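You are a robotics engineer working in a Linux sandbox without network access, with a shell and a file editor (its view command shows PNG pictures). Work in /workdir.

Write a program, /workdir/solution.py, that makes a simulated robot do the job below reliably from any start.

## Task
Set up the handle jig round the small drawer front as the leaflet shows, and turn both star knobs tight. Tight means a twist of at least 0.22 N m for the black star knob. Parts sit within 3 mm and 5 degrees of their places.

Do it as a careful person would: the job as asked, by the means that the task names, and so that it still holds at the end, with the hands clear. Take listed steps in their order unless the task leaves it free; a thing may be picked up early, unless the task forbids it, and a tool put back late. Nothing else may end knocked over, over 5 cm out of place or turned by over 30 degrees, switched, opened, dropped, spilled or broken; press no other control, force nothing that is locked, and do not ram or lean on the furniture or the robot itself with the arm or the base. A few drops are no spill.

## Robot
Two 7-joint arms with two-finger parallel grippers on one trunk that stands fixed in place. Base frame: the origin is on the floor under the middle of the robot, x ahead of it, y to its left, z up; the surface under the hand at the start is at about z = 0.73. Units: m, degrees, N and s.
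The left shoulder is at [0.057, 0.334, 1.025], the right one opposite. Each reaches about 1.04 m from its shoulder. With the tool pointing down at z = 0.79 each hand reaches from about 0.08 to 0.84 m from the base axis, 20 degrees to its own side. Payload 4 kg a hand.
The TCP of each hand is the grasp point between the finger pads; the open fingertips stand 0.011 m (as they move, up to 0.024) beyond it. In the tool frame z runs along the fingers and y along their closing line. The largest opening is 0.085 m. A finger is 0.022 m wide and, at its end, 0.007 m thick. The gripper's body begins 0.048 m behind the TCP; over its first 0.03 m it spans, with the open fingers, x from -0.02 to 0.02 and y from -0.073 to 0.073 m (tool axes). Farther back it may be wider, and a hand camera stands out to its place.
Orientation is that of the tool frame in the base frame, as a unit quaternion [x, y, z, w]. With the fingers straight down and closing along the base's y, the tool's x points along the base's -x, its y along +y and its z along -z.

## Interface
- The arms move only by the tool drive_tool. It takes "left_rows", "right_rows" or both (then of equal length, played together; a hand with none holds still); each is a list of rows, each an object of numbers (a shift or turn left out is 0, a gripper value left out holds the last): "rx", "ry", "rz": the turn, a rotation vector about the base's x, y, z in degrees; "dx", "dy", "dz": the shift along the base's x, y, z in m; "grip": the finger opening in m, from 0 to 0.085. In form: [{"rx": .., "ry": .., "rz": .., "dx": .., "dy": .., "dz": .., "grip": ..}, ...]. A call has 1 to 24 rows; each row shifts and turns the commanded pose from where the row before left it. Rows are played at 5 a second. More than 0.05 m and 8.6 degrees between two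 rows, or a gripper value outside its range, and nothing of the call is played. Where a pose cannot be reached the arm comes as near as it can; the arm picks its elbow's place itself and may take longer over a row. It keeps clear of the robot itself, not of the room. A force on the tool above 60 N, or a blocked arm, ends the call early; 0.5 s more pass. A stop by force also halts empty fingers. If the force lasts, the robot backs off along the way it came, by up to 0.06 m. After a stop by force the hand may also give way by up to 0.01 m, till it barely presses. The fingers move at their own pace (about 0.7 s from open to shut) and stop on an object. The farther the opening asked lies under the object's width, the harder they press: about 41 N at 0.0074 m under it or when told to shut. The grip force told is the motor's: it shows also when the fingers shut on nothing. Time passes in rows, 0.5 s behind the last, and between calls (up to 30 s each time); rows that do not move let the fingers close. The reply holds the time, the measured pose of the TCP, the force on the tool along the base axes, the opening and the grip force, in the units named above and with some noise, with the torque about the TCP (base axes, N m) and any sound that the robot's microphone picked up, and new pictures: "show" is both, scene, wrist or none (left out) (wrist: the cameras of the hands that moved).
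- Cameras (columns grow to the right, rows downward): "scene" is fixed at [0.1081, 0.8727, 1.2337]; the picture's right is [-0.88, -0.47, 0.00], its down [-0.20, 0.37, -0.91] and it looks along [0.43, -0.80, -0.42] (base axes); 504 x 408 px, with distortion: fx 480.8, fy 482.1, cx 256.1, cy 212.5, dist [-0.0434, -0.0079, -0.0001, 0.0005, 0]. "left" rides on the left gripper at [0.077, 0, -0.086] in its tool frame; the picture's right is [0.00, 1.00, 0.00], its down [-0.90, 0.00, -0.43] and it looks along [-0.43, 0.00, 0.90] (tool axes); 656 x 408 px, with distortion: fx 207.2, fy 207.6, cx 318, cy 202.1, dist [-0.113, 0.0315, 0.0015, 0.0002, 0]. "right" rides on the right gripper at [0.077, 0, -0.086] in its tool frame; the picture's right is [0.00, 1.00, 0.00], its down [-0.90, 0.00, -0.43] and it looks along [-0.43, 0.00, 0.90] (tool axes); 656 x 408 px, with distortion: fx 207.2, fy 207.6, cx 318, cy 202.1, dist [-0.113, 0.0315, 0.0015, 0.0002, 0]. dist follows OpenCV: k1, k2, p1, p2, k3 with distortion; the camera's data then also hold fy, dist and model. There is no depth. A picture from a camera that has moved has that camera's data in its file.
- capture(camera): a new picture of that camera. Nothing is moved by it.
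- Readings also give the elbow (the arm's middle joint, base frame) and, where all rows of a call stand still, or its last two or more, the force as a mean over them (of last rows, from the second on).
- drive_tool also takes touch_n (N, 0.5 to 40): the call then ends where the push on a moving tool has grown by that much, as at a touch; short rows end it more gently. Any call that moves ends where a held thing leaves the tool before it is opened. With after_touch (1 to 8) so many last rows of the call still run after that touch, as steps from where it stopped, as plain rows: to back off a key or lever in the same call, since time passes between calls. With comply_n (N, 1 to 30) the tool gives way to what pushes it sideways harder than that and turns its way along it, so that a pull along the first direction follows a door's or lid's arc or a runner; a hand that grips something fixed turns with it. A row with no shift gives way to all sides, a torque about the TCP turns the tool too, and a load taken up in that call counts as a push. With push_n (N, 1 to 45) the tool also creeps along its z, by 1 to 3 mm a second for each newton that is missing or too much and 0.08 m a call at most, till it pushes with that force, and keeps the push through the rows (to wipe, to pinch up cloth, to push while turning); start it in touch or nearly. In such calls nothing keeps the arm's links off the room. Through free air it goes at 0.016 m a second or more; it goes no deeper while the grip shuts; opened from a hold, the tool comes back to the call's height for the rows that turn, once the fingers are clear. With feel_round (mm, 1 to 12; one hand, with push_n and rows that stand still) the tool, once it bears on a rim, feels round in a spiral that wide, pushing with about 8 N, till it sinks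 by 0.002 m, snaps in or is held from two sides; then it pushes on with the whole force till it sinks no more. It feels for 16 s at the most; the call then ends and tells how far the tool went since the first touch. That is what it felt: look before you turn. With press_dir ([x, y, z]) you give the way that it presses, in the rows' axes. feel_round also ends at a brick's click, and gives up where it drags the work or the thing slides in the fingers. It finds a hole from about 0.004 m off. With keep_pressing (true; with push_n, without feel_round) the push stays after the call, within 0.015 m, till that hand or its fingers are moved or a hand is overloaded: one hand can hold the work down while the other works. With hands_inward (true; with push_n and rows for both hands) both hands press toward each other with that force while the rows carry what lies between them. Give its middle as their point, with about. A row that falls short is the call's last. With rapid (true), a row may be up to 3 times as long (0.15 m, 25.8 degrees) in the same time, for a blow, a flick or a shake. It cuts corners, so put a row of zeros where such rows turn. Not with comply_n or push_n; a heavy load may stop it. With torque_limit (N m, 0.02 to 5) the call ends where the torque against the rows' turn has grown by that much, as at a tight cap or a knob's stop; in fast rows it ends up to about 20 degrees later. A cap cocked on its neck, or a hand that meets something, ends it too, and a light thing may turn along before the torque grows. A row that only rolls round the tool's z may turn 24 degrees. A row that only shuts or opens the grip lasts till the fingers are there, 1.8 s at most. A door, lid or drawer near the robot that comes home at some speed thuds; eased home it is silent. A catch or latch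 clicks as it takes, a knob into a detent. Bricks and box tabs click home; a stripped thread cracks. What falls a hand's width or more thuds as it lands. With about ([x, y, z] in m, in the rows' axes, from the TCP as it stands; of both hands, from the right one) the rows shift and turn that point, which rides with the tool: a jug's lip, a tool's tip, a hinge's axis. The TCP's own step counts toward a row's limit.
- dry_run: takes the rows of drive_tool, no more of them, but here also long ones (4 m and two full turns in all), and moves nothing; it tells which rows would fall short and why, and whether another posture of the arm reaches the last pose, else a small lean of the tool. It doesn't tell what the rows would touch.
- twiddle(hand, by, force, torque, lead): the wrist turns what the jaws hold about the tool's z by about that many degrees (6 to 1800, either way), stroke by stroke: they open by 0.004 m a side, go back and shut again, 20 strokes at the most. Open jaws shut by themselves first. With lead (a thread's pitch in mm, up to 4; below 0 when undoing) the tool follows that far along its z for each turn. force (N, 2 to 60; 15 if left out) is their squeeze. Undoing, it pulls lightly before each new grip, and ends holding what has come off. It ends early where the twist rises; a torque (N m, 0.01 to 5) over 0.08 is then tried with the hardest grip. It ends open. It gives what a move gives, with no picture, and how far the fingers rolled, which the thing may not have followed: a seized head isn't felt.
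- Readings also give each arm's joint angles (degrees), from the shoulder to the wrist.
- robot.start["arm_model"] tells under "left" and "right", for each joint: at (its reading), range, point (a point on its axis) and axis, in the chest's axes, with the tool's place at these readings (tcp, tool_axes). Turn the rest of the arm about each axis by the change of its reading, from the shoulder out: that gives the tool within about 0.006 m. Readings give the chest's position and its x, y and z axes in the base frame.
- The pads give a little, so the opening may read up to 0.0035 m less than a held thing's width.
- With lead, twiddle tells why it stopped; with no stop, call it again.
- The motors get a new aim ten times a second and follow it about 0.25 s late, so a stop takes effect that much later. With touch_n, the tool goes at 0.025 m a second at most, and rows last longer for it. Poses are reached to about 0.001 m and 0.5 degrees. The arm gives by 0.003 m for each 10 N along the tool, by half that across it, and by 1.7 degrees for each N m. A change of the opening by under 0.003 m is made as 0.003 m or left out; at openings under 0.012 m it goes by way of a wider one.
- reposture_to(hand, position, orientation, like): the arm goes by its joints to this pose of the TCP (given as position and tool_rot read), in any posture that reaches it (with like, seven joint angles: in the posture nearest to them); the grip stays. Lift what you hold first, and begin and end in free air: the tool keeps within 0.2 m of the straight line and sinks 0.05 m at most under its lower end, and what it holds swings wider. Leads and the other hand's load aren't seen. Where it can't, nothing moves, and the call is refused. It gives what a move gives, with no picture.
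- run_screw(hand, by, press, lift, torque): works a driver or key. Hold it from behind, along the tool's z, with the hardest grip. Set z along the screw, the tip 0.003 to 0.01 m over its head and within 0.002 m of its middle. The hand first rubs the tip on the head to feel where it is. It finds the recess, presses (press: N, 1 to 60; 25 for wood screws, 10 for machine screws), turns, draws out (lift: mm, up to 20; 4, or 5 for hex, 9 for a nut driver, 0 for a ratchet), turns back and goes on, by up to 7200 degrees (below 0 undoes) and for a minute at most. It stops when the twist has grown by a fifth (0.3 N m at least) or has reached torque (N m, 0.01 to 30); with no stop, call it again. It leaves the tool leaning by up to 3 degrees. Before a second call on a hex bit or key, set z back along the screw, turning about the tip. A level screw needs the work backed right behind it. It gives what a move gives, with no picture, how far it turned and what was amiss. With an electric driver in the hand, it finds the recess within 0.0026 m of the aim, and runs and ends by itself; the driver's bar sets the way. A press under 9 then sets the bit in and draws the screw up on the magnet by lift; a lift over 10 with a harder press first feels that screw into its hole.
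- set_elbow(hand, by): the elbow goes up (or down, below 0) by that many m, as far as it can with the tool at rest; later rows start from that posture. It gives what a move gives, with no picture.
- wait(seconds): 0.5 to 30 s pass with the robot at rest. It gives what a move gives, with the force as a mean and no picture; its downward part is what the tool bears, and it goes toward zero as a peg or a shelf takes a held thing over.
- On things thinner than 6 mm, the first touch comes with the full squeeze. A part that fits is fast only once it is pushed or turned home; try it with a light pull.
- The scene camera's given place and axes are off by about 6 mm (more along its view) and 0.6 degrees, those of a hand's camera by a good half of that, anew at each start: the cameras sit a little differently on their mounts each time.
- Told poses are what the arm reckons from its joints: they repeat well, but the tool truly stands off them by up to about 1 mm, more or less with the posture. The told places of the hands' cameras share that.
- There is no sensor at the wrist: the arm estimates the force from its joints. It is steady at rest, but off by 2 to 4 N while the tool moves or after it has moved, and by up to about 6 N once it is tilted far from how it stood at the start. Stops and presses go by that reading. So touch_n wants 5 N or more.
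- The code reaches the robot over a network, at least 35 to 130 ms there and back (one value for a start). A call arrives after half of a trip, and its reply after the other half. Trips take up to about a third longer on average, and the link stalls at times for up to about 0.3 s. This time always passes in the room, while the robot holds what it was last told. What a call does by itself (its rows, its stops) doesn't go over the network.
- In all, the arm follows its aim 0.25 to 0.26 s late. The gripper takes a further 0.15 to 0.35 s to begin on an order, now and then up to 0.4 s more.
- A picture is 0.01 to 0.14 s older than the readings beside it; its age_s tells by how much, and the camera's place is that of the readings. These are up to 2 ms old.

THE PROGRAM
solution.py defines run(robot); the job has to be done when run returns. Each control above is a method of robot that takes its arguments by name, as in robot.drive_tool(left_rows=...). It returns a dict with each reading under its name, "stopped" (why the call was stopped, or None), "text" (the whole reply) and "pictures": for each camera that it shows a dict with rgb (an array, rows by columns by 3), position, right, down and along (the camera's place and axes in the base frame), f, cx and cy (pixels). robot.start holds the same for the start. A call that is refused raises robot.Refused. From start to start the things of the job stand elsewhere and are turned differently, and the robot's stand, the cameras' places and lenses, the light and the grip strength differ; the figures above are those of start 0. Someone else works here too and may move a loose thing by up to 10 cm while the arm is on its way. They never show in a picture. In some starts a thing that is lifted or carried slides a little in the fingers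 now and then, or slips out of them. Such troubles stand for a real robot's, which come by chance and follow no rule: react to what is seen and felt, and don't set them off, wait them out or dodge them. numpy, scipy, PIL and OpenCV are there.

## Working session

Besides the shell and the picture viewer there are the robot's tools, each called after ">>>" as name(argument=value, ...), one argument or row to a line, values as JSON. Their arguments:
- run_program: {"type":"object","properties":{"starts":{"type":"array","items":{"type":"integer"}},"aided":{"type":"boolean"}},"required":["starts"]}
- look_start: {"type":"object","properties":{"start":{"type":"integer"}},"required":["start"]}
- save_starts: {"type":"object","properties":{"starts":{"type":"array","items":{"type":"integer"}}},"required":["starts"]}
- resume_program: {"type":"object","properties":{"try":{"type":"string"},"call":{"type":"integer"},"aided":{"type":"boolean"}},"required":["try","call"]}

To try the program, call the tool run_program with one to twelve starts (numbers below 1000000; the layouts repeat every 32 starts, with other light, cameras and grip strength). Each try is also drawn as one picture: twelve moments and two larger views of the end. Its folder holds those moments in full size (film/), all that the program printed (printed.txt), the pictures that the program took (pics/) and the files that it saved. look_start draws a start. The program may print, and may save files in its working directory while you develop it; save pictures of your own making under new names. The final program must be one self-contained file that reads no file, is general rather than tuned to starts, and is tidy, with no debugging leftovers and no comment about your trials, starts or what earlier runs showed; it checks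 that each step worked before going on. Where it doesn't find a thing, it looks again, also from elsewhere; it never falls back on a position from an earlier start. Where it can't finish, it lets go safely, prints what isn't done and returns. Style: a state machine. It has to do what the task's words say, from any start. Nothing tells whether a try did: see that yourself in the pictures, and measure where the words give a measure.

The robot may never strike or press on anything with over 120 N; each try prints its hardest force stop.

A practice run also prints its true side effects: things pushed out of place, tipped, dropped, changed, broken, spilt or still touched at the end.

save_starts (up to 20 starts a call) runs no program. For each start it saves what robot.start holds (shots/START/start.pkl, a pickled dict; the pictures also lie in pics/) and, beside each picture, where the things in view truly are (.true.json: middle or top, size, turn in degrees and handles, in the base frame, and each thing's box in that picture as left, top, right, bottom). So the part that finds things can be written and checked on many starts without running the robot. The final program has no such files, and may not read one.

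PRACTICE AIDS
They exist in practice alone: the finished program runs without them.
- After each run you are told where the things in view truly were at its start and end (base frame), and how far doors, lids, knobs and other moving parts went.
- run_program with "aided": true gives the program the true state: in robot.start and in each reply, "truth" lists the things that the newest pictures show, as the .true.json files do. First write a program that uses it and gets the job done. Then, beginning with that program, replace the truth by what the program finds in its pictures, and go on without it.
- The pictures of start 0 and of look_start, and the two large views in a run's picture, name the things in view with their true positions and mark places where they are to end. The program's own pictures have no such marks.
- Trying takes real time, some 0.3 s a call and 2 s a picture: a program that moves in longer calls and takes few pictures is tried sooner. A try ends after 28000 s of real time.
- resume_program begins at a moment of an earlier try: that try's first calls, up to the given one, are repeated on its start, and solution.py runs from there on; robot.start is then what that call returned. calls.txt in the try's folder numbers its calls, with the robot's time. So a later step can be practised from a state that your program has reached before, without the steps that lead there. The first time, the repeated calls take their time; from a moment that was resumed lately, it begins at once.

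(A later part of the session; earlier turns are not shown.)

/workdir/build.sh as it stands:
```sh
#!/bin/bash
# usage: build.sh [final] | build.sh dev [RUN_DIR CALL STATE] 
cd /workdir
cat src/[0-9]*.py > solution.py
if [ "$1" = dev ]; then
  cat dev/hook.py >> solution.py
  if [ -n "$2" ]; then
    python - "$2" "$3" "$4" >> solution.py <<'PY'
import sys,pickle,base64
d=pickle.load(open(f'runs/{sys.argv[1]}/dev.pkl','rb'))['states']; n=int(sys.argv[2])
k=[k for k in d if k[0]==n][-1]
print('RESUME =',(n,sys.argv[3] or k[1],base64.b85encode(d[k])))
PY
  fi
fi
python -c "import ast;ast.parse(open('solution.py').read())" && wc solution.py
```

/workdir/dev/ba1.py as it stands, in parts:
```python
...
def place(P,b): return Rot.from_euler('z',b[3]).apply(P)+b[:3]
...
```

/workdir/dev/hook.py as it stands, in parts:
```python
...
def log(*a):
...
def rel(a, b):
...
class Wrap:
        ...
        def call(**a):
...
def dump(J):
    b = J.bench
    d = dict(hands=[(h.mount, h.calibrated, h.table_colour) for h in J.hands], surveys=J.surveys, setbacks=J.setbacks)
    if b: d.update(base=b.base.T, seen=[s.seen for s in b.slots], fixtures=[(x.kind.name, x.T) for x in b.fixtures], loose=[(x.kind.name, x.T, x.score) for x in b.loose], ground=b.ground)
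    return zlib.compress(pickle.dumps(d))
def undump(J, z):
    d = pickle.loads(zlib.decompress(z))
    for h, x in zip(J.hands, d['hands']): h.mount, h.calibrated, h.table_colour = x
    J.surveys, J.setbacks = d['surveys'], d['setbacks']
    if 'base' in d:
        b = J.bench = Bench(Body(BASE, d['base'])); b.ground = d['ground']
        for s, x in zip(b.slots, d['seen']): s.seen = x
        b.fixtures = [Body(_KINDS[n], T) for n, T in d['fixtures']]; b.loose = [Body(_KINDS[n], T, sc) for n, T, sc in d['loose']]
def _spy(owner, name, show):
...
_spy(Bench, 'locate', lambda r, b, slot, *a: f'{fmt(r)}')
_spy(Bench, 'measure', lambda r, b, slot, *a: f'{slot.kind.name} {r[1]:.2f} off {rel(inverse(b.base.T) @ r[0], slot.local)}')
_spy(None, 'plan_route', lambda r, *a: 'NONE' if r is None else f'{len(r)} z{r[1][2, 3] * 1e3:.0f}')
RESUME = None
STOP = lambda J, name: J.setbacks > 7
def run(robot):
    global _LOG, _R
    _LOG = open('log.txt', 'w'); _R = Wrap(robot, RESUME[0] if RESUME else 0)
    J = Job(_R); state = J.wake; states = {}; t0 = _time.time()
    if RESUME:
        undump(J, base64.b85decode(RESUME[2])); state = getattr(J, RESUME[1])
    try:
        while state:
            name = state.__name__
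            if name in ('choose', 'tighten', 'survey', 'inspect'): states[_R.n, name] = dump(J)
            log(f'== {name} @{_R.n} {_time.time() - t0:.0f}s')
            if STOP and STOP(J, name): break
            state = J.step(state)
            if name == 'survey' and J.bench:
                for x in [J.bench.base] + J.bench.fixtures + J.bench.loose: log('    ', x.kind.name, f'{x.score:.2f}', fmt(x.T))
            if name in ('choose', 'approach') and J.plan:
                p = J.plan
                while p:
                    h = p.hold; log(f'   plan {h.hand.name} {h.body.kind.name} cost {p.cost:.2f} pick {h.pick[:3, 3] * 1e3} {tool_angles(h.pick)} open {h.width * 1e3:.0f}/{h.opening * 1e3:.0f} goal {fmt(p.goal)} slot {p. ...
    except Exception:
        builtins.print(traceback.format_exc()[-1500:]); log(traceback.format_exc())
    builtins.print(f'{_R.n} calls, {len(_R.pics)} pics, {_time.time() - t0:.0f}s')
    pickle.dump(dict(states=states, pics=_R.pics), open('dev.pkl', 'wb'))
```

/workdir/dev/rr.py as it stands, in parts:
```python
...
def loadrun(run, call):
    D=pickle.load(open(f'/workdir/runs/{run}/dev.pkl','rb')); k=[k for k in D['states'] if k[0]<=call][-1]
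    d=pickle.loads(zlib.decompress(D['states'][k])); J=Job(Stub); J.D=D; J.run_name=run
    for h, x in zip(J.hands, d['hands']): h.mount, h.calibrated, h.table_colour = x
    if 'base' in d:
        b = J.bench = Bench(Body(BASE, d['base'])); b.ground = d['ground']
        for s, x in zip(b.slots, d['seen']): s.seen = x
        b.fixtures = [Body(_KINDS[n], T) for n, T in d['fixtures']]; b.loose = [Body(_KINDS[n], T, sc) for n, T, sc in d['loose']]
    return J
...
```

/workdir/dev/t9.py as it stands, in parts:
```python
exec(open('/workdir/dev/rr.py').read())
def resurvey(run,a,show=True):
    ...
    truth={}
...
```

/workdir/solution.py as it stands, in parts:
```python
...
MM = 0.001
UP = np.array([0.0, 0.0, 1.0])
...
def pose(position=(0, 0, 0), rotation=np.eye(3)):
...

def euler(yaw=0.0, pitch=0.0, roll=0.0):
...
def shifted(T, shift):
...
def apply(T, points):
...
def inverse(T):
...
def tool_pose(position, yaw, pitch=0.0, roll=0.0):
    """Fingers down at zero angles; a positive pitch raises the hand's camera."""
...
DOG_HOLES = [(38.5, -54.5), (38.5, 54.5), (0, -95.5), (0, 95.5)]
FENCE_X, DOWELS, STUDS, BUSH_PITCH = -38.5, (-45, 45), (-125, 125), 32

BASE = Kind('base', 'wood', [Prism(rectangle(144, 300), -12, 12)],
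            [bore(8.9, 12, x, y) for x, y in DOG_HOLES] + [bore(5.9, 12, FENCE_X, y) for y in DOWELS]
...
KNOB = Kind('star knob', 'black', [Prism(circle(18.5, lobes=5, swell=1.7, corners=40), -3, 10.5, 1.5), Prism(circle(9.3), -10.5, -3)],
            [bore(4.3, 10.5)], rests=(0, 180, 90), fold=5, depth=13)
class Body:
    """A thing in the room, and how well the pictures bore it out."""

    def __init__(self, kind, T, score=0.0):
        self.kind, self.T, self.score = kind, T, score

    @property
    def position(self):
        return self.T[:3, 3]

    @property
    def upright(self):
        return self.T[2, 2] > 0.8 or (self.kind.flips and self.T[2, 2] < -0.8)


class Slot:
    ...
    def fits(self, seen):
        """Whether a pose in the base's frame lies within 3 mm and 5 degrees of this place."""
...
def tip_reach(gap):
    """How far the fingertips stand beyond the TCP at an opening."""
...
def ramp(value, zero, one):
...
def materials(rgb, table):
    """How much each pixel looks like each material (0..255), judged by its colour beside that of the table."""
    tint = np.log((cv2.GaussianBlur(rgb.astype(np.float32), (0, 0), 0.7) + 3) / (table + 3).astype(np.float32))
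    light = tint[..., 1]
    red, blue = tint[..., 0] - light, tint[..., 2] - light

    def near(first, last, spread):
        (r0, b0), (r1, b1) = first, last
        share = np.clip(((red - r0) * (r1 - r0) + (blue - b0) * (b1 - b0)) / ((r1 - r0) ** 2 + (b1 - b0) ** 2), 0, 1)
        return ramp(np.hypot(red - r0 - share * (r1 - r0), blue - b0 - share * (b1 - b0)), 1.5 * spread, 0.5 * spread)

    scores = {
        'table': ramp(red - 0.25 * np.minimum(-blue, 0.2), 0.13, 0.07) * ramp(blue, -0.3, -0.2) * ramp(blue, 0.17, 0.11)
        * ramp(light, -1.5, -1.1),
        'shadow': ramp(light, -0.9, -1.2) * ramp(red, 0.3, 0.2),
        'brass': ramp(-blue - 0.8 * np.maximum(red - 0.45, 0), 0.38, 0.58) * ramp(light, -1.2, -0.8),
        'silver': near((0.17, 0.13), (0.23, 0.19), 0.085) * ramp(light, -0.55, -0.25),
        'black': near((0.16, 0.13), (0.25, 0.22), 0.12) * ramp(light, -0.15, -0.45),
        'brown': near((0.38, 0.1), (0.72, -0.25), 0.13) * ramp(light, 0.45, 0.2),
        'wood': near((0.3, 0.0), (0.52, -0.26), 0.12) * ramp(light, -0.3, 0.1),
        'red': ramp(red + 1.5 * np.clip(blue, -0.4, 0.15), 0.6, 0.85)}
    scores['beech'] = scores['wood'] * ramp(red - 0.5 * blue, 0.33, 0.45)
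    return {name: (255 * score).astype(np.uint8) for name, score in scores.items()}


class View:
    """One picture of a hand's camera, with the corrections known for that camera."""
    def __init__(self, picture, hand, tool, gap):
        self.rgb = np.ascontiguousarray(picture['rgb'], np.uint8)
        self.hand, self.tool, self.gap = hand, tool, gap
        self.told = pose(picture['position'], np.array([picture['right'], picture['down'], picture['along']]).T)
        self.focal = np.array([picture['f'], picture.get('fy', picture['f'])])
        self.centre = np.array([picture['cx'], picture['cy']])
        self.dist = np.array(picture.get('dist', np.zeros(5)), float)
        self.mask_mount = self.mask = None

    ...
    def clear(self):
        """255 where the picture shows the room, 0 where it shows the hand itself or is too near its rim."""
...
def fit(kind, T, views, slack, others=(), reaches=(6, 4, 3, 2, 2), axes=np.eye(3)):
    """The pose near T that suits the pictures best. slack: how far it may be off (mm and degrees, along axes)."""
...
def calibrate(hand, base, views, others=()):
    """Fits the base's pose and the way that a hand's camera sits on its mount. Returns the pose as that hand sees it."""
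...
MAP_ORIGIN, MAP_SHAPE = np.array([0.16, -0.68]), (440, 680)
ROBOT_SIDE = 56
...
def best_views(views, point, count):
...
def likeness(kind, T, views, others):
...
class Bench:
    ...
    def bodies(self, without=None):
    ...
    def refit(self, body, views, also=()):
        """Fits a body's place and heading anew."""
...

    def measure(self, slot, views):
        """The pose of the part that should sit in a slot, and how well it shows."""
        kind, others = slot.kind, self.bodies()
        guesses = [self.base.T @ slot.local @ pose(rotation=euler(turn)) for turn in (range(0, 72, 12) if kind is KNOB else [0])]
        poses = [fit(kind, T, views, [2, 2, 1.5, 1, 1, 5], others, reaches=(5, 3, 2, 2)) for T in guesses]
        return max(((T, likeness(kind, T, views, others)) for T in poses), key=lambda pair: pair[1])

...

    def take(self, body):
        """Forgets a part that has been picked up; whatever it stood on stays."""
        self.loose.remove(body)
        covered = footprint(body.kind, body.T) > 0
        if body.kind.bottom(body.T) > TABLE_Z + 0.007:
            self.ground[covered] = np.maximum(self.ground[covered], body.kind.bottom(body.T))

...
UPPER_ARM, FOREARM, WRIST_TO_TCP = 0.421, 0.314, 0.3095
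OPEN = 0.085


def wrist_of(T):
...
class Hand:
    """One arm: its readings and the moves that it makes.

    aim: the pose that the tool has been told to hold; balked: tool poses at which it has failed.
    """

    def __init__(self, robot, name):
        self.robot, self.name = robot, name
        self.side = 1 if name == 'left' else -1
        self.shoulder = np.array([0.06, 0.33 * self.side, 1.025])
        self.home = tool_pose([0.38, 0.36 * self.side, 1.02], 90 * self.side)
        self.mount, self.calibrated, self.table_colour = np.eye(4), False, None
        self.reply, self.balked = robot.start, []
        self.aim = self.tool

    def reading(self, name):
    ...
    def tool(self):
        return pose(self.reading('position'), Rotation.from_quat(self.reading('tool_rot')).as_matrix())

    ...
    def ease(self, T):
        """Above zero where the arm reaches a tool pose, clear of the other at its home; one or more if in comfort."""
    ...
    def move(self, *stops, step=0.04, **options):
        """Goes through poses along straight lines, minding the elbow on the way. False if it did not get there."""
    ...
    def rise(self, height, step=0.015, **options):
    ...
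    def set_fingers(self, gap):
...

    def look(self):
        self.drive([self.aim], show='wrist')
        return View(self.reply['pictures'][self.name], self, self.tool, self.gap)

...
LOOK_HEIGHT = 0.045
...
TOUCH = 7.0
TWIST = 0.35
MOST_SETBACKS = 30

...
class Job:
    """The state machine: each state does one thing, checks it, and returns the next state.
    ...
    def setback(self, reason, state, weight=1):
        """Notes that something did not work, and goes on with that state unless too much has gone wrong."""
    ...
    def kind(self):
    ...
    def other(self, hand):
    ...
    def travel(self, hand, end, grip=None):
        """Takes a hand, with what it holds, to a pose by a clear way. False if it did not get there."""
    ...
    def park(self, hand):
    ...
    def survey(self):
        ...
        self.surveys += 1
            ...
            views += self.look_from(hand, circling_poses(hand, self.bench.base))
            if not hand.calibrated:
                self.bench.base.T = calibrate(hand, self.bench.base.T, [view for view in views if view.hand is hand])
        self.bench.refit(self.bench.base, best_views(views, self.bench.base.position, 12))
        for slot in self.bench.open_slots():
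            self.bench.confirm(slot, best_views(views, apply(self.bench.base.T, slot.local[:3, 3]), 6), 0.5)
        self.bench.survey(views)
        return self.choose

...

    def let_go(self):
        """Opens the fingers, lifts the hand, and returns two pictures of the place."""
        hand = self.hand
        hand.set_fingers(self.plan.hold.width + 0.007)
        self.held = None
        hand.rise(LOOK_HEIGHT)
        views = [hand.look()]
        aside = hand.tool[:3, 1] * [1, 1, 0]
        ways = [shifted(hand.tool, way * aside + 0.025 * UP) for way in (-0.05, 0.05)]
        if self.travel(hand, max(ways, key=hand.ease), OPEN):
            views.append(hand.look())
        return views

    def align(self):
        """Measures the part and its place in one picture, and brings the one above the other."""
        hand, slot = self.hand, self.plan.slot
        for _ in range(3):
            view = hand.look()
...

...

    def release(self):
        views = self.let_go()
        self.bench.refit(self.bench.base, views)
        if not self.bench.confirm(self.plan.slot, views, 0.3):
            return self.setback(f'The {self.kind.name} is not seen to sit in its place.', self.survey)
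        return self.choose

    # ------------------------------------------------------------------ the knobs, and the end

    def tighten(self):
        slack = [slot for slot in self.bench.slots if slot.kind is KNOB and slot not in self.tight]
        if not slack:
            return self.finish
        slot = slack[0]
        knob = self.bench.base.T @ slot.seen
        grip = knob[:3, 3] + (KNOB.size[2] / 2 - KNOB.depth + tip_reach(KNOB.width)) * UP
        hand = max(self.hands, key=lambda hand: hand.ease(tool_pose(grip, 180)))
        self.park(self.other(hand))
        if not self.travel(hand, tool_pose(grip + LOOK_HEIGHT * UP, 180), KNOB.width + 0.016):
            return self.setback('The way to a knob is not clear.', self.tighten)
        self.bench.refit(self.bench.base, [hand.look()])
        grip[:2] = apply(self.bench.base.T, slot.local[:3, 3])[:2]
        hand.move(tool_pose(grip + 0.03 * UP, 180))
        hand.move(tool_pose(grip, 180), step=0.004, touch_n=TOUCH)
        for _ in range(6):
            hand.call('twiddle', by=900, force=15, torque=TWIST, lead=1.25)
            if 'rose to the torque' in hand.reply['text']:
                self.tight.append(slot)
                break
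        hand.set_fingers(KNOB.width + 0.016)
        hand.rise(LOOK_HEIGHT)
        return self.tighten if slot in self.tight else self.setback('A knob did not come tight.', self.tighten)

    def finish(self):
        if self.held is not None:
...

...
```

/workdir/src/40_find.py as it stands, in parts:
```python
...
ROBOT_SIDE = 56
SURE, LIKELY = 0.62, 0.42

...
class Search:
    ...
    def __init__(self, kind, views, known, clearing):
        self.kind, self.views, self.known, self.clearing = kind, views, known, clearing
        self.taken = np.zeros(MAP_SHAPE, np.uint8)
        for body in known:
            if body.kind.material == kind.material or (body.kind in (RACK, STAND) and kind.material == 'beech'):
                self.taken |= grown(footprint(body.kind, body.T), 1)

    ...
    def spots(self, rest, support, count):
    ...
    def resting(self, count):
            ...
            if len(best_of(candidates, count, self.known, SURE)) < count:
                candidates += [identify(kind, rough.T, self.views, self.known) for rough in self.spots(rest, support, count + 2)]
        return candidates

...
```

View /workdir/v/o.png

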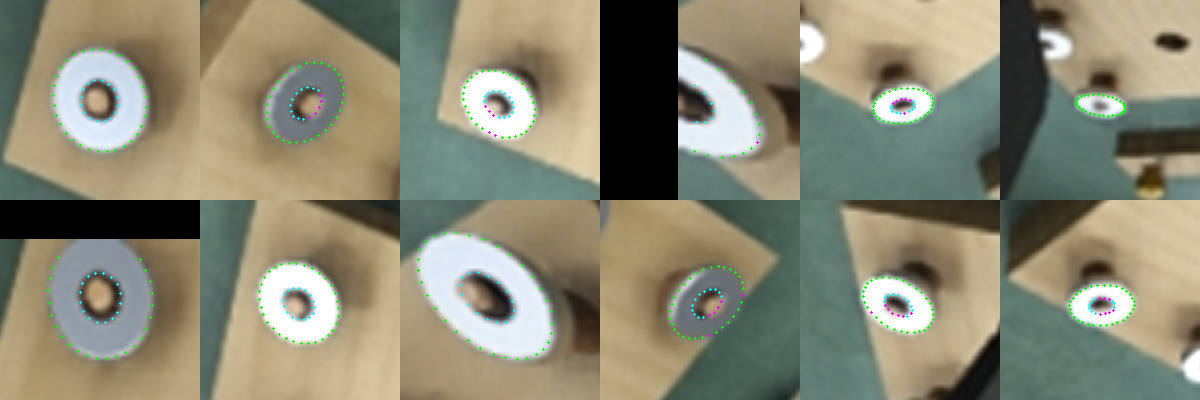

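```bash
cd /workdir && cat > dev/ed.py <<'EOF'
def sub(path, old, new):
    path='/workdir/'+path; s=open(path).read(); assert s.count(old)==1,(path,old,s.count(old)); open(path,'w').write(s.replace(old,new))
def between(path,a,b,new):
    path='/workdir/'+path; s=open(path).read(); i=s.index(a); j=s.index(b,i) if b else len(s); open(path,'w').write(s[:i]+new+s[j:])
G,K,V,T,F,B,H,P,J=['src/'+n+'.py' for n in '10_geometry 15_kit 20_view 30_fit 40_find 45_bench 50_hand 60_plan 70_job'.split()]
EOF
python - <<'EOF'
exec(open('/workdir/dev/ed.py').read())
sub(V,"'silver': near((0.17, 0.13), (0.23, 0.19), 0.085) * ramp(light, -0.55, -0.25),","'silver': np.maximum(near((0.17, 0.13), (0.23, 0.19), 0.085) * ramp(light, -0.55, -0.25), ramp(rgb.min(axis=2), 225.0, 240.0)),")
sub(V,"self.told = pose(picture['position'], np.array([picture['right'], picture['down'], picture['along']]).T)","self.told = pose(picture['position'], np.array([picture['right'], picture['down'], picture['along']]).T)")
sub(V,'''        self.hand, self.tool, self.gap = hand, tool, gap
''','''        self.hand, self.told_tool, self.gap = hand, tool, gap
''')
sub(V,'''    @property
    def camera(self):
        return self.told @ self.hand.mount
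''','''    @property
    def tool(self):
        return shifted(self.told_tool, self.hand.offset)

    @property
    def camera(self):
        return shifted(self.told, self.hand.offset) @ self.hand.mount
''')
sub(H,'''    aim: the pose that the tool has been told to hold; balked: tool poses at which it has failed.
''','''    aim: the pose that the tool has been told to hold; balked: tool poses at which it has failed;
    mount: the correction to its camera's pose; offset: what brings its readings into line with the other arm's.
''')
sub(H,"self.mount, self.calibrated, self.table_colour = np.eye(4), False, None","self.mount, self.offset, self.calibrated, self.table_colour = np.eye(4), np.zeros(3), False, None")
sub(H,"return pose(self.reading('position'), Rotation","return pose(self.reading('position') + self.offset, Rotation")
sub(H,"View(self.reply['pictures'][self.name], self, self.tool, self.gap)","View(self.reply['pictures'][self.name], self, shifted(self.tool, -self.offset), self.gap)")
sub(J,'''            if not hand.calibrated:
                self.bench.base.T = calibrate(hand, self.bench.base.T, [view for view in views if view.hand is hand])
''','''            if not hand.calibrated:
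                seen = calibrate(hand, self.bench.base.T, [view for view in views if view.hand is hand])
                if self.other(hand).calibrated:
                    hand.offset = self.bench.base.position - seen[:3, 3]
                    hand.aim = hand.tool
                self.bench.base.T = shifted(seen, hand.offset)
''')
sub(F,'''        self.taken = np.zeros(MAP_SHAPE, np.uint8)
''','''        self.taken = np.zeros(MAP_SHAPE, np.uint8)
        self.taken[:ROBOT_SIDE - 5] = 1
''')
sub(F,"self.spots(rest, support, count + 2)]","self.spots(rest, support, count + 3)]")
sub(F,"SURE, LIKELY = 0.62, 0.42","SURE, LIKELY = 0.6, 0.42")
# knobs
between(J,"    def release(self):","    # ------------------------------------------------------------------ the knobs",'''    def release(self):
        slot, knob = self.plan.slot, self.hand.tool @ self.held
        views = self.let_go()
        self.bench.refit(self.bench.base, views)
        if slot.kind is KNOB:
            slot.seen = pose(slot.local[:3, 3], self.bench.base.T[:3, :3].T @ knob[:3, :3])
        elif not self.bench.confirm(slot, views, 0.3):
            return self.setback(f'The {slot.kind.name} is not seen to sit in its place.', self.survey)
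        return self.choose

''')
between(J,"    def let_go(self):","    def align(self):",'''    def let_go(self):
        """Opens the fingers, lifts the hand, and returns pictures of the place."""
        self.hand.set_fingers(self.plan.hold.width + 0.007)
        self.held = None
        return self.look_back(self.hand)

    def look_back(self, hand):
        """Lifts a hand from its work and takes two pictures of it, from different places."""
        hand.rise(LOOK_HEIGHT)
        views = [hand.look()]
        aside = hand.tool[:3, 1] * [1, 1, 0]
        ways = [shifted(hand.tool, way * aside + 0.025 * UP) for way in (-0.05, 0.05)]
        if self.travel(hand, max(ways, key=hand.ease)):
            views.append(hand.look())
        return views

''')
between(J,"    def tighten(self):","    def finish(self):",'''    def tighten(self):
        """Turns the next knob down till the twist is reached, and looks whether it has come down on its washer."""
        slack = [slot for slot in self.bench.slots if slot.kind is KNOB and slot not in self.tight]
        if not slack:
            return self.finish
        slot = slack[0]
        grip = apply(self.bench.base.T, slot.seen[:3, 3]) + (KNOB.size[2] / 2 - KNOB.depth + tip_reach(KNOB.width)) * UP
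        hand = max(self.hands, key=lambda hand: hand.ease(tool_pose(grip, 180)))
        self.park(self.other(hand))
        if not self.travel(hand, tool_pose(grip + LOOK_HEIGHT * UP, 180), KNOB.width + 0.016):
            return self.setback('The way to a knob is not clear.', self.tighten, 3)
        self.bench.refit(self.bench.base, [hand.look()])
        grip[:2] = apply(self.bench.base.T, slot.local[:3, 3])[:2]
        hand.move(tool_pose(grip + 0.03 * UP, 180))
        hand.move(tool_pose(grip, 180), step=0.004, touch_n=TOUCH)
        twisted = any(hand.screw() for _ in range(6))
        hand.set_fingers(KNOB.width + 0.016)
        seen, score = self.bench.measure(slot.kind, shifted(slot.local, -KNOB_RUN / 2 * UP), self.look_back(hand))
        if not twisted or (score > 0.3 and seen[2, 3] > slot.local[2, 3] - KNOB_RUN + 0.003):
            return self.setback('A knob did not come down tight.', self.tighten, 8)
        self.tight.append(slot)
        return self.tighten

''')
sub(J,"TWIST = 0.35\n","")
sub(H,"OPEN = 0.085\n","OPEN = 0.085\nTWIST, THREAD_PITCH = 0.35, 1.25\n")
sub(H,"    def look(self):",'''    def screw(self):
        """Turns a knob clockwise for a while. True once it resists with the twist that counts as tight."""
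        self.call('twiddle', by=900, force=15, torque=TWIST, lead=THREAD_PITCH)
        return 'rose to the torque' in self.reply['text']

    def look(self):''')
sub(K,"FENCE_X, DOWELS, STUDS, BUSH_PITCH = -38.5, (-45, 45), (-125, 125), 32\n","FENCE_X, DOWELS, STUDS, BUSH_PITCH = -38.5, (-45, 45), (-125, 125), 32\nKNOB_RUN = 6.6 * MM\n")
between(B,"    def measure(","    def take(",'''    def measure(self, kind, local, views):
        """The pose of a part that should sit at a place of the jig, both in the base's frame, and how well it shows."""
        others = [body for body in self.bodies() if np.linalg.norm(body.position - apply(self.base.T, local[:3, 3])) > 0.007
                  or body.kind is not kind]
        guesses = [self.base.T @ local @ pose(rotation=euler(turn)) for turn in (range(0, 72, 12) if kind is KNOB else [0])]
        poses = [fit(kind, T, views, [2, 2, 1.5, 1, 1, 5], others, reaches=(5, 3, 2, 2)) for T in guesses]
        return max(((inverse(self.base.T) @ T, likeness(kind, T, views, others)) for T in poses), key=lambda pair: pair[1])

    def confirm(self, slot, views, least_score):
        """Whether the pictures show a part sitting in a slot as it should; if so, it is noted there."""
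        seen, score = self.measure(slot.kind, slot.local, views)
        if score > least_score and slot.fits(seen):
            slot.seen = seen
        return slot.seen is not None

''')
sub(J,"        self.bench.refit(self.bench.base, best_views(views, self.bench.base.position, 12))\n","        self.bench.refit(self.bench.base, best_views(views, self.bench.base.position, 12))\n        self.bench.loose = []\n")
# hook
D='dev/hook.py'
sub(D,"""_spy(Bench, 'measure', lambda r, b, slot, *a: f'{slot.kind.name} {r[1]:.2f} off {rel(inverse(b.base.T) @ r[0], slot.local)}')""","""_spy(Bench, 'measure', lambda r, b, kind, local, *a: f'{kind.name} {r[1]:.2f} off {rel(r[0], local)}')""")
sub(D,"surveys=J.surveys, setbacks","offsets=[h.offset for h in J.hands], surveys=J.surveys, setbacks")
sub(D,"    J.surveys, J.setbacks = d","    for h, x in zip(J.hands, d.get('offsets', [])): h.offset = x; h.aim = h.tool\n    J.surveys, J.setbacks = d")
sub(D,"STOP = lambda J, name: J.setbacks > 7\n",'''STOP = lambda J, name: J.setbacks - _INJ['n'] > 7
_INJ = dict(p=0.0, n=0, at=None, kinds=None, done={}, most=1)
_rng = np.random.default_rng()
_drive, _set = Hand.drive, Job.close_on
def _close_on(J, hold):
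    ok = _set(J, hold); name = hold.body.kind.name; _INJ['at'] = None
    if ok and J.held is None and _rng.random() < _INJ['p'] and (not _INJ['kinds'] or name in _INJ['kinds']) and _INJ['done'].get(name, 0) < _INJ['most']:
        _INJ['at'] = int(_rng.integers(2, 20)); _INJ['name'] = name
    return ok
def _drive2(hand, way, grip=None, **o):
    J = _INJ['J']
    if _INJ['at'] is not None and J.held is not None and hand is J.hand and grip is None and 'show' not in o and _INJ['state'] in ('grasp', 'carry'):
        if _INJ['at'] < len(way) or (_INJ['state'] == 'carry' and len(way) < 24 and _rng.random() < 0.7):
            k = _INJ['at'] if _INJ['at'] < len(way) else int(_rng.integers(0, len(way))); _INJ['at'] = None; _INJ['n'] += 1
            _INJ['done'][_INJ['name']] = _INJ['done'].get(_INJ['name'], 0) + 1
            k = max(k - 2, 0)
            if k: _drive(hand, way[:k], **o)
            _drive(hand, way[k:k + 4], grip=min(hand.gap + 0.012, 0.085)); log('!! INJECTED', _INJ['name'], hand.tool[:3, 3] * 1e3)
            _drive(hand, [shifted(hand.aim, 0.03 * UP)] * 2); _drive(hand, [hand.aim] * 2, grip=0.0)
            return False
        _INJ['at'] -= len(way)
    return _drive(hand, way, grip, **o)
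Hand.drive, Job.close_on = _drive2, _close_on
''')
sub(D,"state = J.wake; states = {}","_INJ['J'] = J; state = J.wake; states = {}")
sub(D,"            name = state.__name__\n","            name = _INJ['state'] = state.__name__\n")
sub('dev/rr.py',"    if 'base' in d:","    for h, x in zip(J.hands, d.get('offsets', [])): h.offset = x\n    if 'base' in d:")
sub('build.sh',"python -c \"import ast","if [ \"$1\" = dev ] && [ -n \"$INJ\" ]; then echo \"_INJ.update($INJ); MOST_SETBACKS = 60\" >> solution.py; fi\npython -c \"import ast")
EOF
python dev/t9.py "[('017_start7',219),('017_start9',2)]" && INJ="p=0.6" ./build.sh dev
```

```text
017_start7 219 5s missing [] ['rack', 'stand'] []
017_start9 2 7s missing [] ['rack', 'stand'] []
 1838 11569 94413 solution.py
```

>>> run_program(
  starts=[10,13,15,16,17,19],
  aided=true,
)

```text
start 10: the program ran to its end; ended at 2556 s after 1187 calls; force stops 0; side effects: none; picture: runs/018_start10/film.png
truly, at the start (base frame, m): brass dog middle [0.437, 0.37, 0.747], turned 60.0 degrees; brass dog middle [0.453, 0.457, 0.747], turned -109.0 degrees; brass dog middle [0.88, 0.305, 0.747], turned 90.0 degrees; brass dog middle [0.443, 0.279, 0.747], turned 128.0 degrees; silver drill bush middle [0.476, 0.22, 0.741], turned -171.0 degrees; silver drill bush middle [0.49, 0.051, 0.741], turned -24.0 degrees; black drill bush middle [0.654, 0.247, 0.741], turned 38.0 degrees; small drawer front middle [0.467, -0.247, 0.739], turned 100.0 degrees; dowelled fence middle [0.716, -0.326, 0.746], turned -10.0 degrees; red guide bar middle [0.721, 0.056, 0.746], turned -90.0 degrees; spacer block middle [0.669, -0.222, 0.739], turned -85.0 degrees; thick washer middle [0.735, 0.355, 0.766], turned -90.0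 degrees; spacer block middle [0.825, -0.237, 0.739], turned -166.0 degrees; thick washer middle [0.735, 0.295, 0.766], turned -90.0 degrees; black star knob middle [0.736, -0.149, 0.74], turned 97.0 degrees; black star knob middle [0.753, -0.265, 0.74], turned 82.0 degrees
truly, at the end (base frame, m): brass dog middle [0.629, 0.115, 0.753], turned 31.0 degrees; brass dog middle [0.629, 0.005, 0.753], turned -151.0 degrees; silver drill bush middle [0.59, 0.123, 0.785], turned 175.0 degrees; silver drill bush middle [0.59, -0.005, 0.785], turned -31.0 degrees; black drill bush middle [0.59, 0.059, 0.785], turned 75.0 degrees; small drawer front middle [0.59, 0.06, 0.763], turned 90.0 degrees; dowelled fence middle [0.551, 0.06, 0.756], turned -90.0 degrees; red guide bar middle [0.59, 0.06, 0.779], turned -90.0 degrees; spacer block middle [0.59, -0.066, 0.763], turned -90.0 degrees; spacer block middle [0.591, 0.186, 0.763], turned -90.0 degrees; thick washer middle [0.59, -0.064, 0.786], turned -127.0 degrees; black star knob middle [0.59, 0.185, 0.799], turned 85.0 degrees; black star knob middle [0.59, -0.065, 0.799], turned 84.0 degrees; brass knob middle [0.51, 0.485, 0.753], turned 90.0 degrees; dark drawer middle [0.53, 0.553, 0.774], turned -90.0 degrees; brass knob middle [0.56, 0.485, 0.753], turned 90.0 degrees
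[102] The brass dog was not held as it should be.
[285] The fence was not held as it should be.
[406] The drawer front was not held as it should be.
[546] The spacer block was not held as it should be.
[724] The black bush was not held as it should be.
[901] The star knob was not held as it should be.
[1006] The star knob was not held as it should be.
[1187] The jig is set up and both knobs are tight.
1187 calls, 412 pics, 1207s

start 13: the program ran to its end; ended at 2271 s after 1085 calls; force stops 0; side effects: none; picture: runs/018_start13/film.png
truly, at the start (base frame, m): brass dog middle [0.376, 0.327, 0.747], turned 87.0 degrees; brass dog middle [0.475, 0.252, 0.747], turned -131.0 degrees; brass dog middle [0.609, 0.393, 0.747], turned -139.0 degrees; brass dog middle [0.46, 0.005, 0.747], turned 146.0 degrees; silver drill bush middle [0.748, 0.447, 0.741], turned -76.0 degrees; silver drill bush middle [0.556, 0.444, 0.741], turned 155.0 degrees; black drill bush middle [0.463, 0.146, 0.741], turned 112.0 degrees; small drawer front middle [0.424, -0.215, 0.739], turned 158.0 degrees; dowelled fence middle [0.603, -0.21, 0.749], turned -90.0 degrees; red guide bar middle [0.725, 0.06, 0.746], turned -90.0 degrees; spacer block middle [0.448, 0.089, 0.739], turned -165.0 degrees; thick washer middle [0.735, 0.355, 0.766], turned -90.0 degrees; spacer block middle [0.66, -0.168, 0.739], turned 163.0 degrees; thick washer middle [0.735, 0.295, 0.766], turned -90.0 degrees; black star knob middle [0.724, -0.176, 0.74], turned 85.0 degrees; black star knob middle [0.786, -0.229, 0.74], turned 122.0 degrees
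truly, at the end (base frame, m): brass dog middle [0.629, 0.006, 0.753], turned 55.0 degrees; brass dog middle [0.629, 0.115, 0.753], turned -142.0 degrees; silver drill bush middle [0.59, -0.005, 0.785], turned -128.0 degrees; silver drill bush middle [0.59, 0.123, 0.785], turned 123.0 degrees; black drill bush middle [0.59, 0.06, 0.785], turned 90.0 degrees; small drawer front middle [0.59, 0.06, 0.763], turned 90.0 degrees; dowelled fence middle [0.551, 0.06, 0.756], turned -90.0 degrees; red guide bar middle [0.59, 0.059, 0.779], turned -90.0 degrees; spacer block middle [0.59, -0.066, 0.763], turned -180.0 degrees; spacer block middle [0.591, 0.186, 0.763], turned -90.0 degrees; black star knob middle [0.59, 0.185, 0.799], turned 3.0 degrees; brass knob middle [0.51, 0.485, 0.753], turned 90.0 degrees; dark drawer middle [0.53, 0.553, 0.774], turned -90.0 degrees; brass knob middle [0.56, 0.485, 0.753], turned 90.0 degrees; brass knob middle [0.61, 0.485, 0.753], turned 90.0 degrees; pale drawer middle [0.62, 0.553, 0.774], turned -90.0 degrees
[103] The brass dog was not held as it should be.
[283] The fence was not held as it should be.
[477] The guide bar was not held as it should be.
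[631] The silver bush was not held as it should be.
[771] The washer was not held as it should be.
[895] The star knob was not held as it should be.
[1085] The jig is set up and both knobs are tight.
1085 calls, 375 pics, 1090s

start 15: the program ran to its end; ended at 2766 s after 1363 calls; force stops 0; side effects: none; picture: runs/018_start15/film.png
truly, at the start (base frame, m): brass dog middle [0.481, 0.112, 0.747], turned 48.0 degrees; brass dog middle [0.45, -0.043, 0.747], turned 2.0 degrees; brass dog middle [0.464, 0.276, 0.747], turned -16.0 degrees; brass dog middle [0.633, 0.313, 0.747], turned 92.0 degrees; silver drill bush middle [0.505, 0.013, 0.741], turned 69.0 degrees; silver drill bush middle [0.458, 0.233, 0.741], turned 146.0 degrees; black drill bush middle [0.8, 0.228, 0.741], turned -5.0 degrees; small drawer front middle [0.437, -0.316, 0.739], turned 30.0 degrees; dowelled fence middle [0.603, -0.31, 0.749], turned -90.0 degrees; red guide bar middle [0.725, -0.04, 0.746], turned -90.0 degrees; spacer block middle [0.443, -0.168, 0.739], turned 93.0 degrees; thick washer middle [0.735, 0.255, 0.766], turned -90.0 degrees; spacer block middle [0.719, -0.287, 0.739], turned -155.0 degrees; thick washer middle [0.735, 0.195, 0.766], turned -90.0 degrees; black star knob middle [0.707, -0.222, 0.74], turned 91.0 degrees; black star knob middle [0.707, -0.361, 0.74], turned 90.0 degrees
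truly, at the end (base frame, m): brass dog middle [0.629, -0.095, 0.753], turned -35.0 degrees; brass dog middle [0.629, 0.015, 0.753], turned 60.0 degrees; silver drill bush middle [0.591, -0.105, 0.785], turned 68.0 degrees; silver drill bush middle [0.591, 0.024, 0.785], turned 112.0 degrees; black drill bush middle [0.591, -0.041, 0.785], turned -53.0 degrees; small drawer front middle [0.591, -0.04, 0.763], turned 90.0 degrees; dowelled fence middle [0.551, -0.04, 0.756], turned -90.0 degrees; red guide bar middle [0.591, -0.041, 0.779], turned -90.0 degrees; spacer block middle [0.59, -0.166, 0.763], turned -91.0 degrees; spacer block middle [0.59, 0.084, 0.763], turned -90.0 degrees; thick washer middle [0.59, -0.165, 0.786], turned -39.0 degrees; black star knob middle [0.59, -0.165, 0.799], turned 81.0 degrees; black star knob middle [0.59, 0.085, 0.799], turned 85.0 degrees; brass knob middle [0.51, 0.385, 0.753], turned 90.0 degrees; dark drawer middle [0.53, 0.453, 0.774], turned -90.0 degrees; brass knob middle [0.56, 0.385, 0.753], turned 90.0 degrees
[107] The brass dog was not held as it should be.
[331] The spacer block was not held as it should be.
[489] The guide bar was not held as it should be.
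[612] The silver bush was not held as it should be.
[751] The black bush was not held as it should be.
[871] The washer was not held as it should be.
[987] The fingers did not close on the washer.
[1085] The fingers did not close on the washer.
[1183] The fingers did not close on the washer.
[1363] The jig is set up and both knobs are tight.
1363 calls, 496 pics, 1352s

start 16: the program ran to its end; ended at 844 s after 449 calls; force stops 0; side effects: none; picture: runs/018_start16/film.png
truly, at the start (base frame, m): brass dog middle [0.898, 0.333, 0.747], turned 174.0 degrees; brass dog middle [0.487, 0.291, 0.747], turned -67.0 degrees; brass dog middle [0.587, 0.423, 0.747], turned -122.0 degrees; brass dog middle [0.812, 0.407, 0.747], turned -82.0 degrees; silver drill bush middle [0.494, 0.246, 0.741], turned -112.0 degrees; silver drill bush middle [0.455, 0.208, 0.741], turned -17.0 degrees; black drill bush middle [0.76, 0.413, 0.741], turned 43.0 degrees; small drawer front middle [0.524, -0.193, 0.739], turned -91.0 degrees; dowelled fence middle [0.41, -0.083, 0.746], turned -119.0 degrees; red guide bar middle [0.712, 0.093, 0.746], turned 95.0 degrees; spacer block middle [0.497, 0.015, 0.739], turned -87.0 degrees; thick washer middle [0.735, 0.355, 0.766], turned -90.0 degrees; spacer block middle [0.71, -0.323, 0.739], turned 34.0 degrees; thick washer middle [0.735, 0.295, 0.766], turned -90.0 degrees; black star knob middle [0.669, -0.135, 0.74], turned 56.0 degrees; black star knob middle [0.761, -0.244, 0.74], turned 109.0 degrees
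truly, at the end (base frame, m): brass dog middle [0.898, 0.333, 0.747], turned 174.0 degrees; brass dog middle [0.59, -0.036, 0.753], turned -87.0 degrees; brass dog middle [0.59, 0.156, 0.753], turned -140.0 degrees; brass dog middle [0.629, 0.115, 0.753], turned -97.0 degrees; silver drill bush middle [0.494, 0.246, 0.741], turned -112.0 degrees; silver drill bush middle [0.455, 0.208, 0.741], turned -17.0 degrees; black drill bush middle [0.76, 0.413, 0.741], turned 43.0 degrees; small drawer front middle [0.524, -0.193, 0.739], turned -91.0 degrees; dowelled fence middle [0.41, -0.083, 0.746], turned -119.0 degrees; red guide bar middle [0.712, 0.093, 0.746], turned 95.0 degrees; spacer block middle [0.497, 0.015, 0.739], turned -87.0 degrees; thick washer middle [0.735, 0.355, 0.766], turned -90.0 degrees; spacer block middle [0.71, -0.323, 0.739], turned 34.0 degrees; thick washer middle [0.735, 0.295, 0.766], turned -90.0 degrees; black star knob middle [0.669, -0.135, 0.74], turned 56.0 degrees; black star knob middle [0.761, -0.244, 0.74], turned 109.0 degrees
[110] Things round the brass dog are not where they were.
[217] The brass dog was not held as it should be.
[360] No hand can take the brass dog.
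[449] No hand can take the brass dog.
449 calls, 177 pics, 507s

start 17: the program ran to its end; ended at 1736 s after 960 calls; force stops 0; side effects: none; picture: runs/018_start17/film.png
truly, at the start (base frame, m): brass dog middle [0.344, 0.079, 0.747], turned 97.0 degrees; brass dog middle [0.393, 0.102, 0.747], turned 134.0 degrees; brass dog middle [0.464, 0.415, 0.747], turned -58.0 degrees; brass dog middle [0.414, 0.408, 0.747], turned 16.0 degrees; silver drill bush middle [0.487, 0.348, 0.741], turned -126.0 degrees; silver drill bush middle [0.525, 0.257, 0.741], turned 29.0 degrees; black drill bush middle [0.738, 0.421, 0.741], turned 170.0 degrees; small drawer front middle [0.532, -0.212, 0.739], turned -88.0 degrees; dowelled fence middle [0.749, -0.344, 0.746], turned -41.0 degrees; red guide bar middle [0.725, 0.06, 0.746], turned -90.0 degrees; spacer block middle [0.442, -0.009, 0.739], turned -142.0 degrees; thick washer middle [0.735, 0.355, 0.766], turned -90.0 degrees; spacer block middle [0.691, -0.22, 0.739], turned 3.0 degrees; thick washer middle [0.735, 0.295, 0.766], turned -90.0 degrees; black star knob middle [0.707, -0.153, 0.74], turned 76.0 degrees; black star knob middle [0.786, -0.226, 0.74], turned 88.0 degrees
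truly, at the end (base frame, m): brass dog middle [0.59, 0.156, 0.753], turned 172.0 degrees; brass dog middle [0.629, 0.115, 0.753], turned 147.0 degrees; brass dog middle [0.629, 0.005, 0.753], turned -106.0 degrees; brass dog middle [0.589, -0.036, 0.753], turned -12.0 degrees; silver drill bush middle [0.487, 0.348, 0.741], turned -126.0 degrees; silver drill bush middle [0.525, 0.257, 0.741], turned 29.0 degrees; black drill bush middle [0.738, 0.421, 0.741], turned 170.0 degrees; small drawer front middle [0.532, -0.212, 0.739], turned -88.0 degrees; dowelled fence middle [0.783, -0.307, 0.745], turned -39.0 degrees; red guide bar middle [0.725, 0.06, 0.746], turned -90.0 degrees; spacer block middle [0.442, -0.009, 0.739], turned -142.0 degrees; thick washer middle [0.735, 0.355, 0.766], turned -90.0 degrees; spacer block middle [0.691, -0.22, 0.739], turned 3.0 degrees; thick washer middle [0.735, 0.295, 0.766], turned -90.0 degrees; black star knob middle [0.707, -0.153, 0.74], turned 76.0 degrees; black star knob middle [0.786, -0.226, 0.74], turned 88.0 degrees
[104] The brass dog was not held as it should be.
[217] Things round the brass dog are not where they were.
[370] The fence was not held as it should be.
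[470] The fingers did not close on the fence.
[568] The fingers did not close on the fence.
[666] The fingers did not close on the fence.
[764] The fingers did not close on the fence.
[863] The fingers did not close on the fence.
[960] The fingers did not close on the fence.
960 calls, 380 pics, 821s

start 19: the program ran to its end; ended at 2764 s after 1593 calls; force stops 0; side effects: none; picture: runs/018_start19/film.png
truly, at the start (base frame, m): brass dog middle [0.408, 0.201, 0.747], turned -97.0 degrees; brass dog middle [0.465, 0.029, 0.747], turned 169.0 degrees; brass dog middle [0.808, 0.293, 0.747], turned -42.0 degrees; brass dog middle [0.445, -0.045, 0.747], turned 169.0 degrees; silver drill bush middle [0.504, 0.22, 0.741], turned 1.0 degrees; silver drill bush middle [0.501, 0.186, 0.741], turned 162.0 degrees; black drill bush middle [0.817, 0.35, 0.741], turned 151.0 degrees; small drawer front middle [0.462, -0.223, 0.739], turned 48.0 degrees; dowelled fence middle [0.603, -0.21, 0.749], turned -90.0 degrees; red guide bar middle [0.731, 0.093, 0.746], turned -89.0 degrees; spacer block middle [0.869, -0.281, 0.739], turned -106.0 degrees; thick washer middle [0.735, 0.355, 0.766], turned -90.0 degrees; spacer block middle [0.651, -0.147, 0.739], turned 90.0 degrees; thick washer middle [0.735, 0.295, 0.766], turned -90.0 degrees; black star knob middle [0.75, -0.172, 0.74], turned -38.0 degrees; black star knob middle [0.759, -0.288, 0.74], turned 114.0 degrees
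truly, at the end (base frame, m): brass dog middle [0.59, 0.156, 0.753], turned -66.0 degrees; brass dog middle [0.629, 0.115, 0.753], turned 168.0 degrees; brass dog middle [0.59, -0.036, 0.753], turned -91.0 degrees; brass dog middle [0.628, 0.005, 0.753], turned -178.0 degrees; silver drill bush middle [0.591, 0.123, 0.785], turned -37.0 degrees; silver drill bush middle [0.591, -0.005, 0.785], turned 155.0 degrees; black drill bush middle [0.591, 0.06, 0.785], turned 147.0 degrees; small drawer front middle [0.59, 0.06, 0.763], turned 90.0 degrees; dowelled fence middle [0.551, 0.06, 0.756], turned -90.0 degrees; red guide bar middle [0.591, 0.059, 0.779], turned -90.0 degrees; thick washer middle [0.59, 0.185, 0.787], turned -125.0 degrees; spacer block middle [0.59, -0.064, 0.763], turned 180.0 degrees; thick washer middle [0.589, -0.065, 0.787], turned -122.0 degrees; black star knob middle [0.75, -0.172, 0.74], turned -38.0 degrees; black star knob middle [0.419, -0.001, 0.744], turned 132.0 degrees; brass knob middle [0.51, 0.485, 0.753], turned 90.0 degrees
[120] The brass dog was not held as it should be.
[282] The fence was not held as it should be.
[418] The spacer block was not held as it should be.
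[580] The black bush was not held as it should be.
[701] The silver bush was not held as it should be.
[846] The silver bush was not held as it should be.
[954] The silver bush was not held as it should be.
[1065] The silver bush was not held as it should be.
[1207] The silver bush was not held as it should be.
[1328] The washer was not held as it should be.
[1468] The star knob was not held as it should be.
[1572] The star knob did not go in.
[1580] The star knob did not go in.
[1588] The star knob did not go in.
[1593] The star knob was not held as it should be.
1593 calls, 571 pics, 1287s
```

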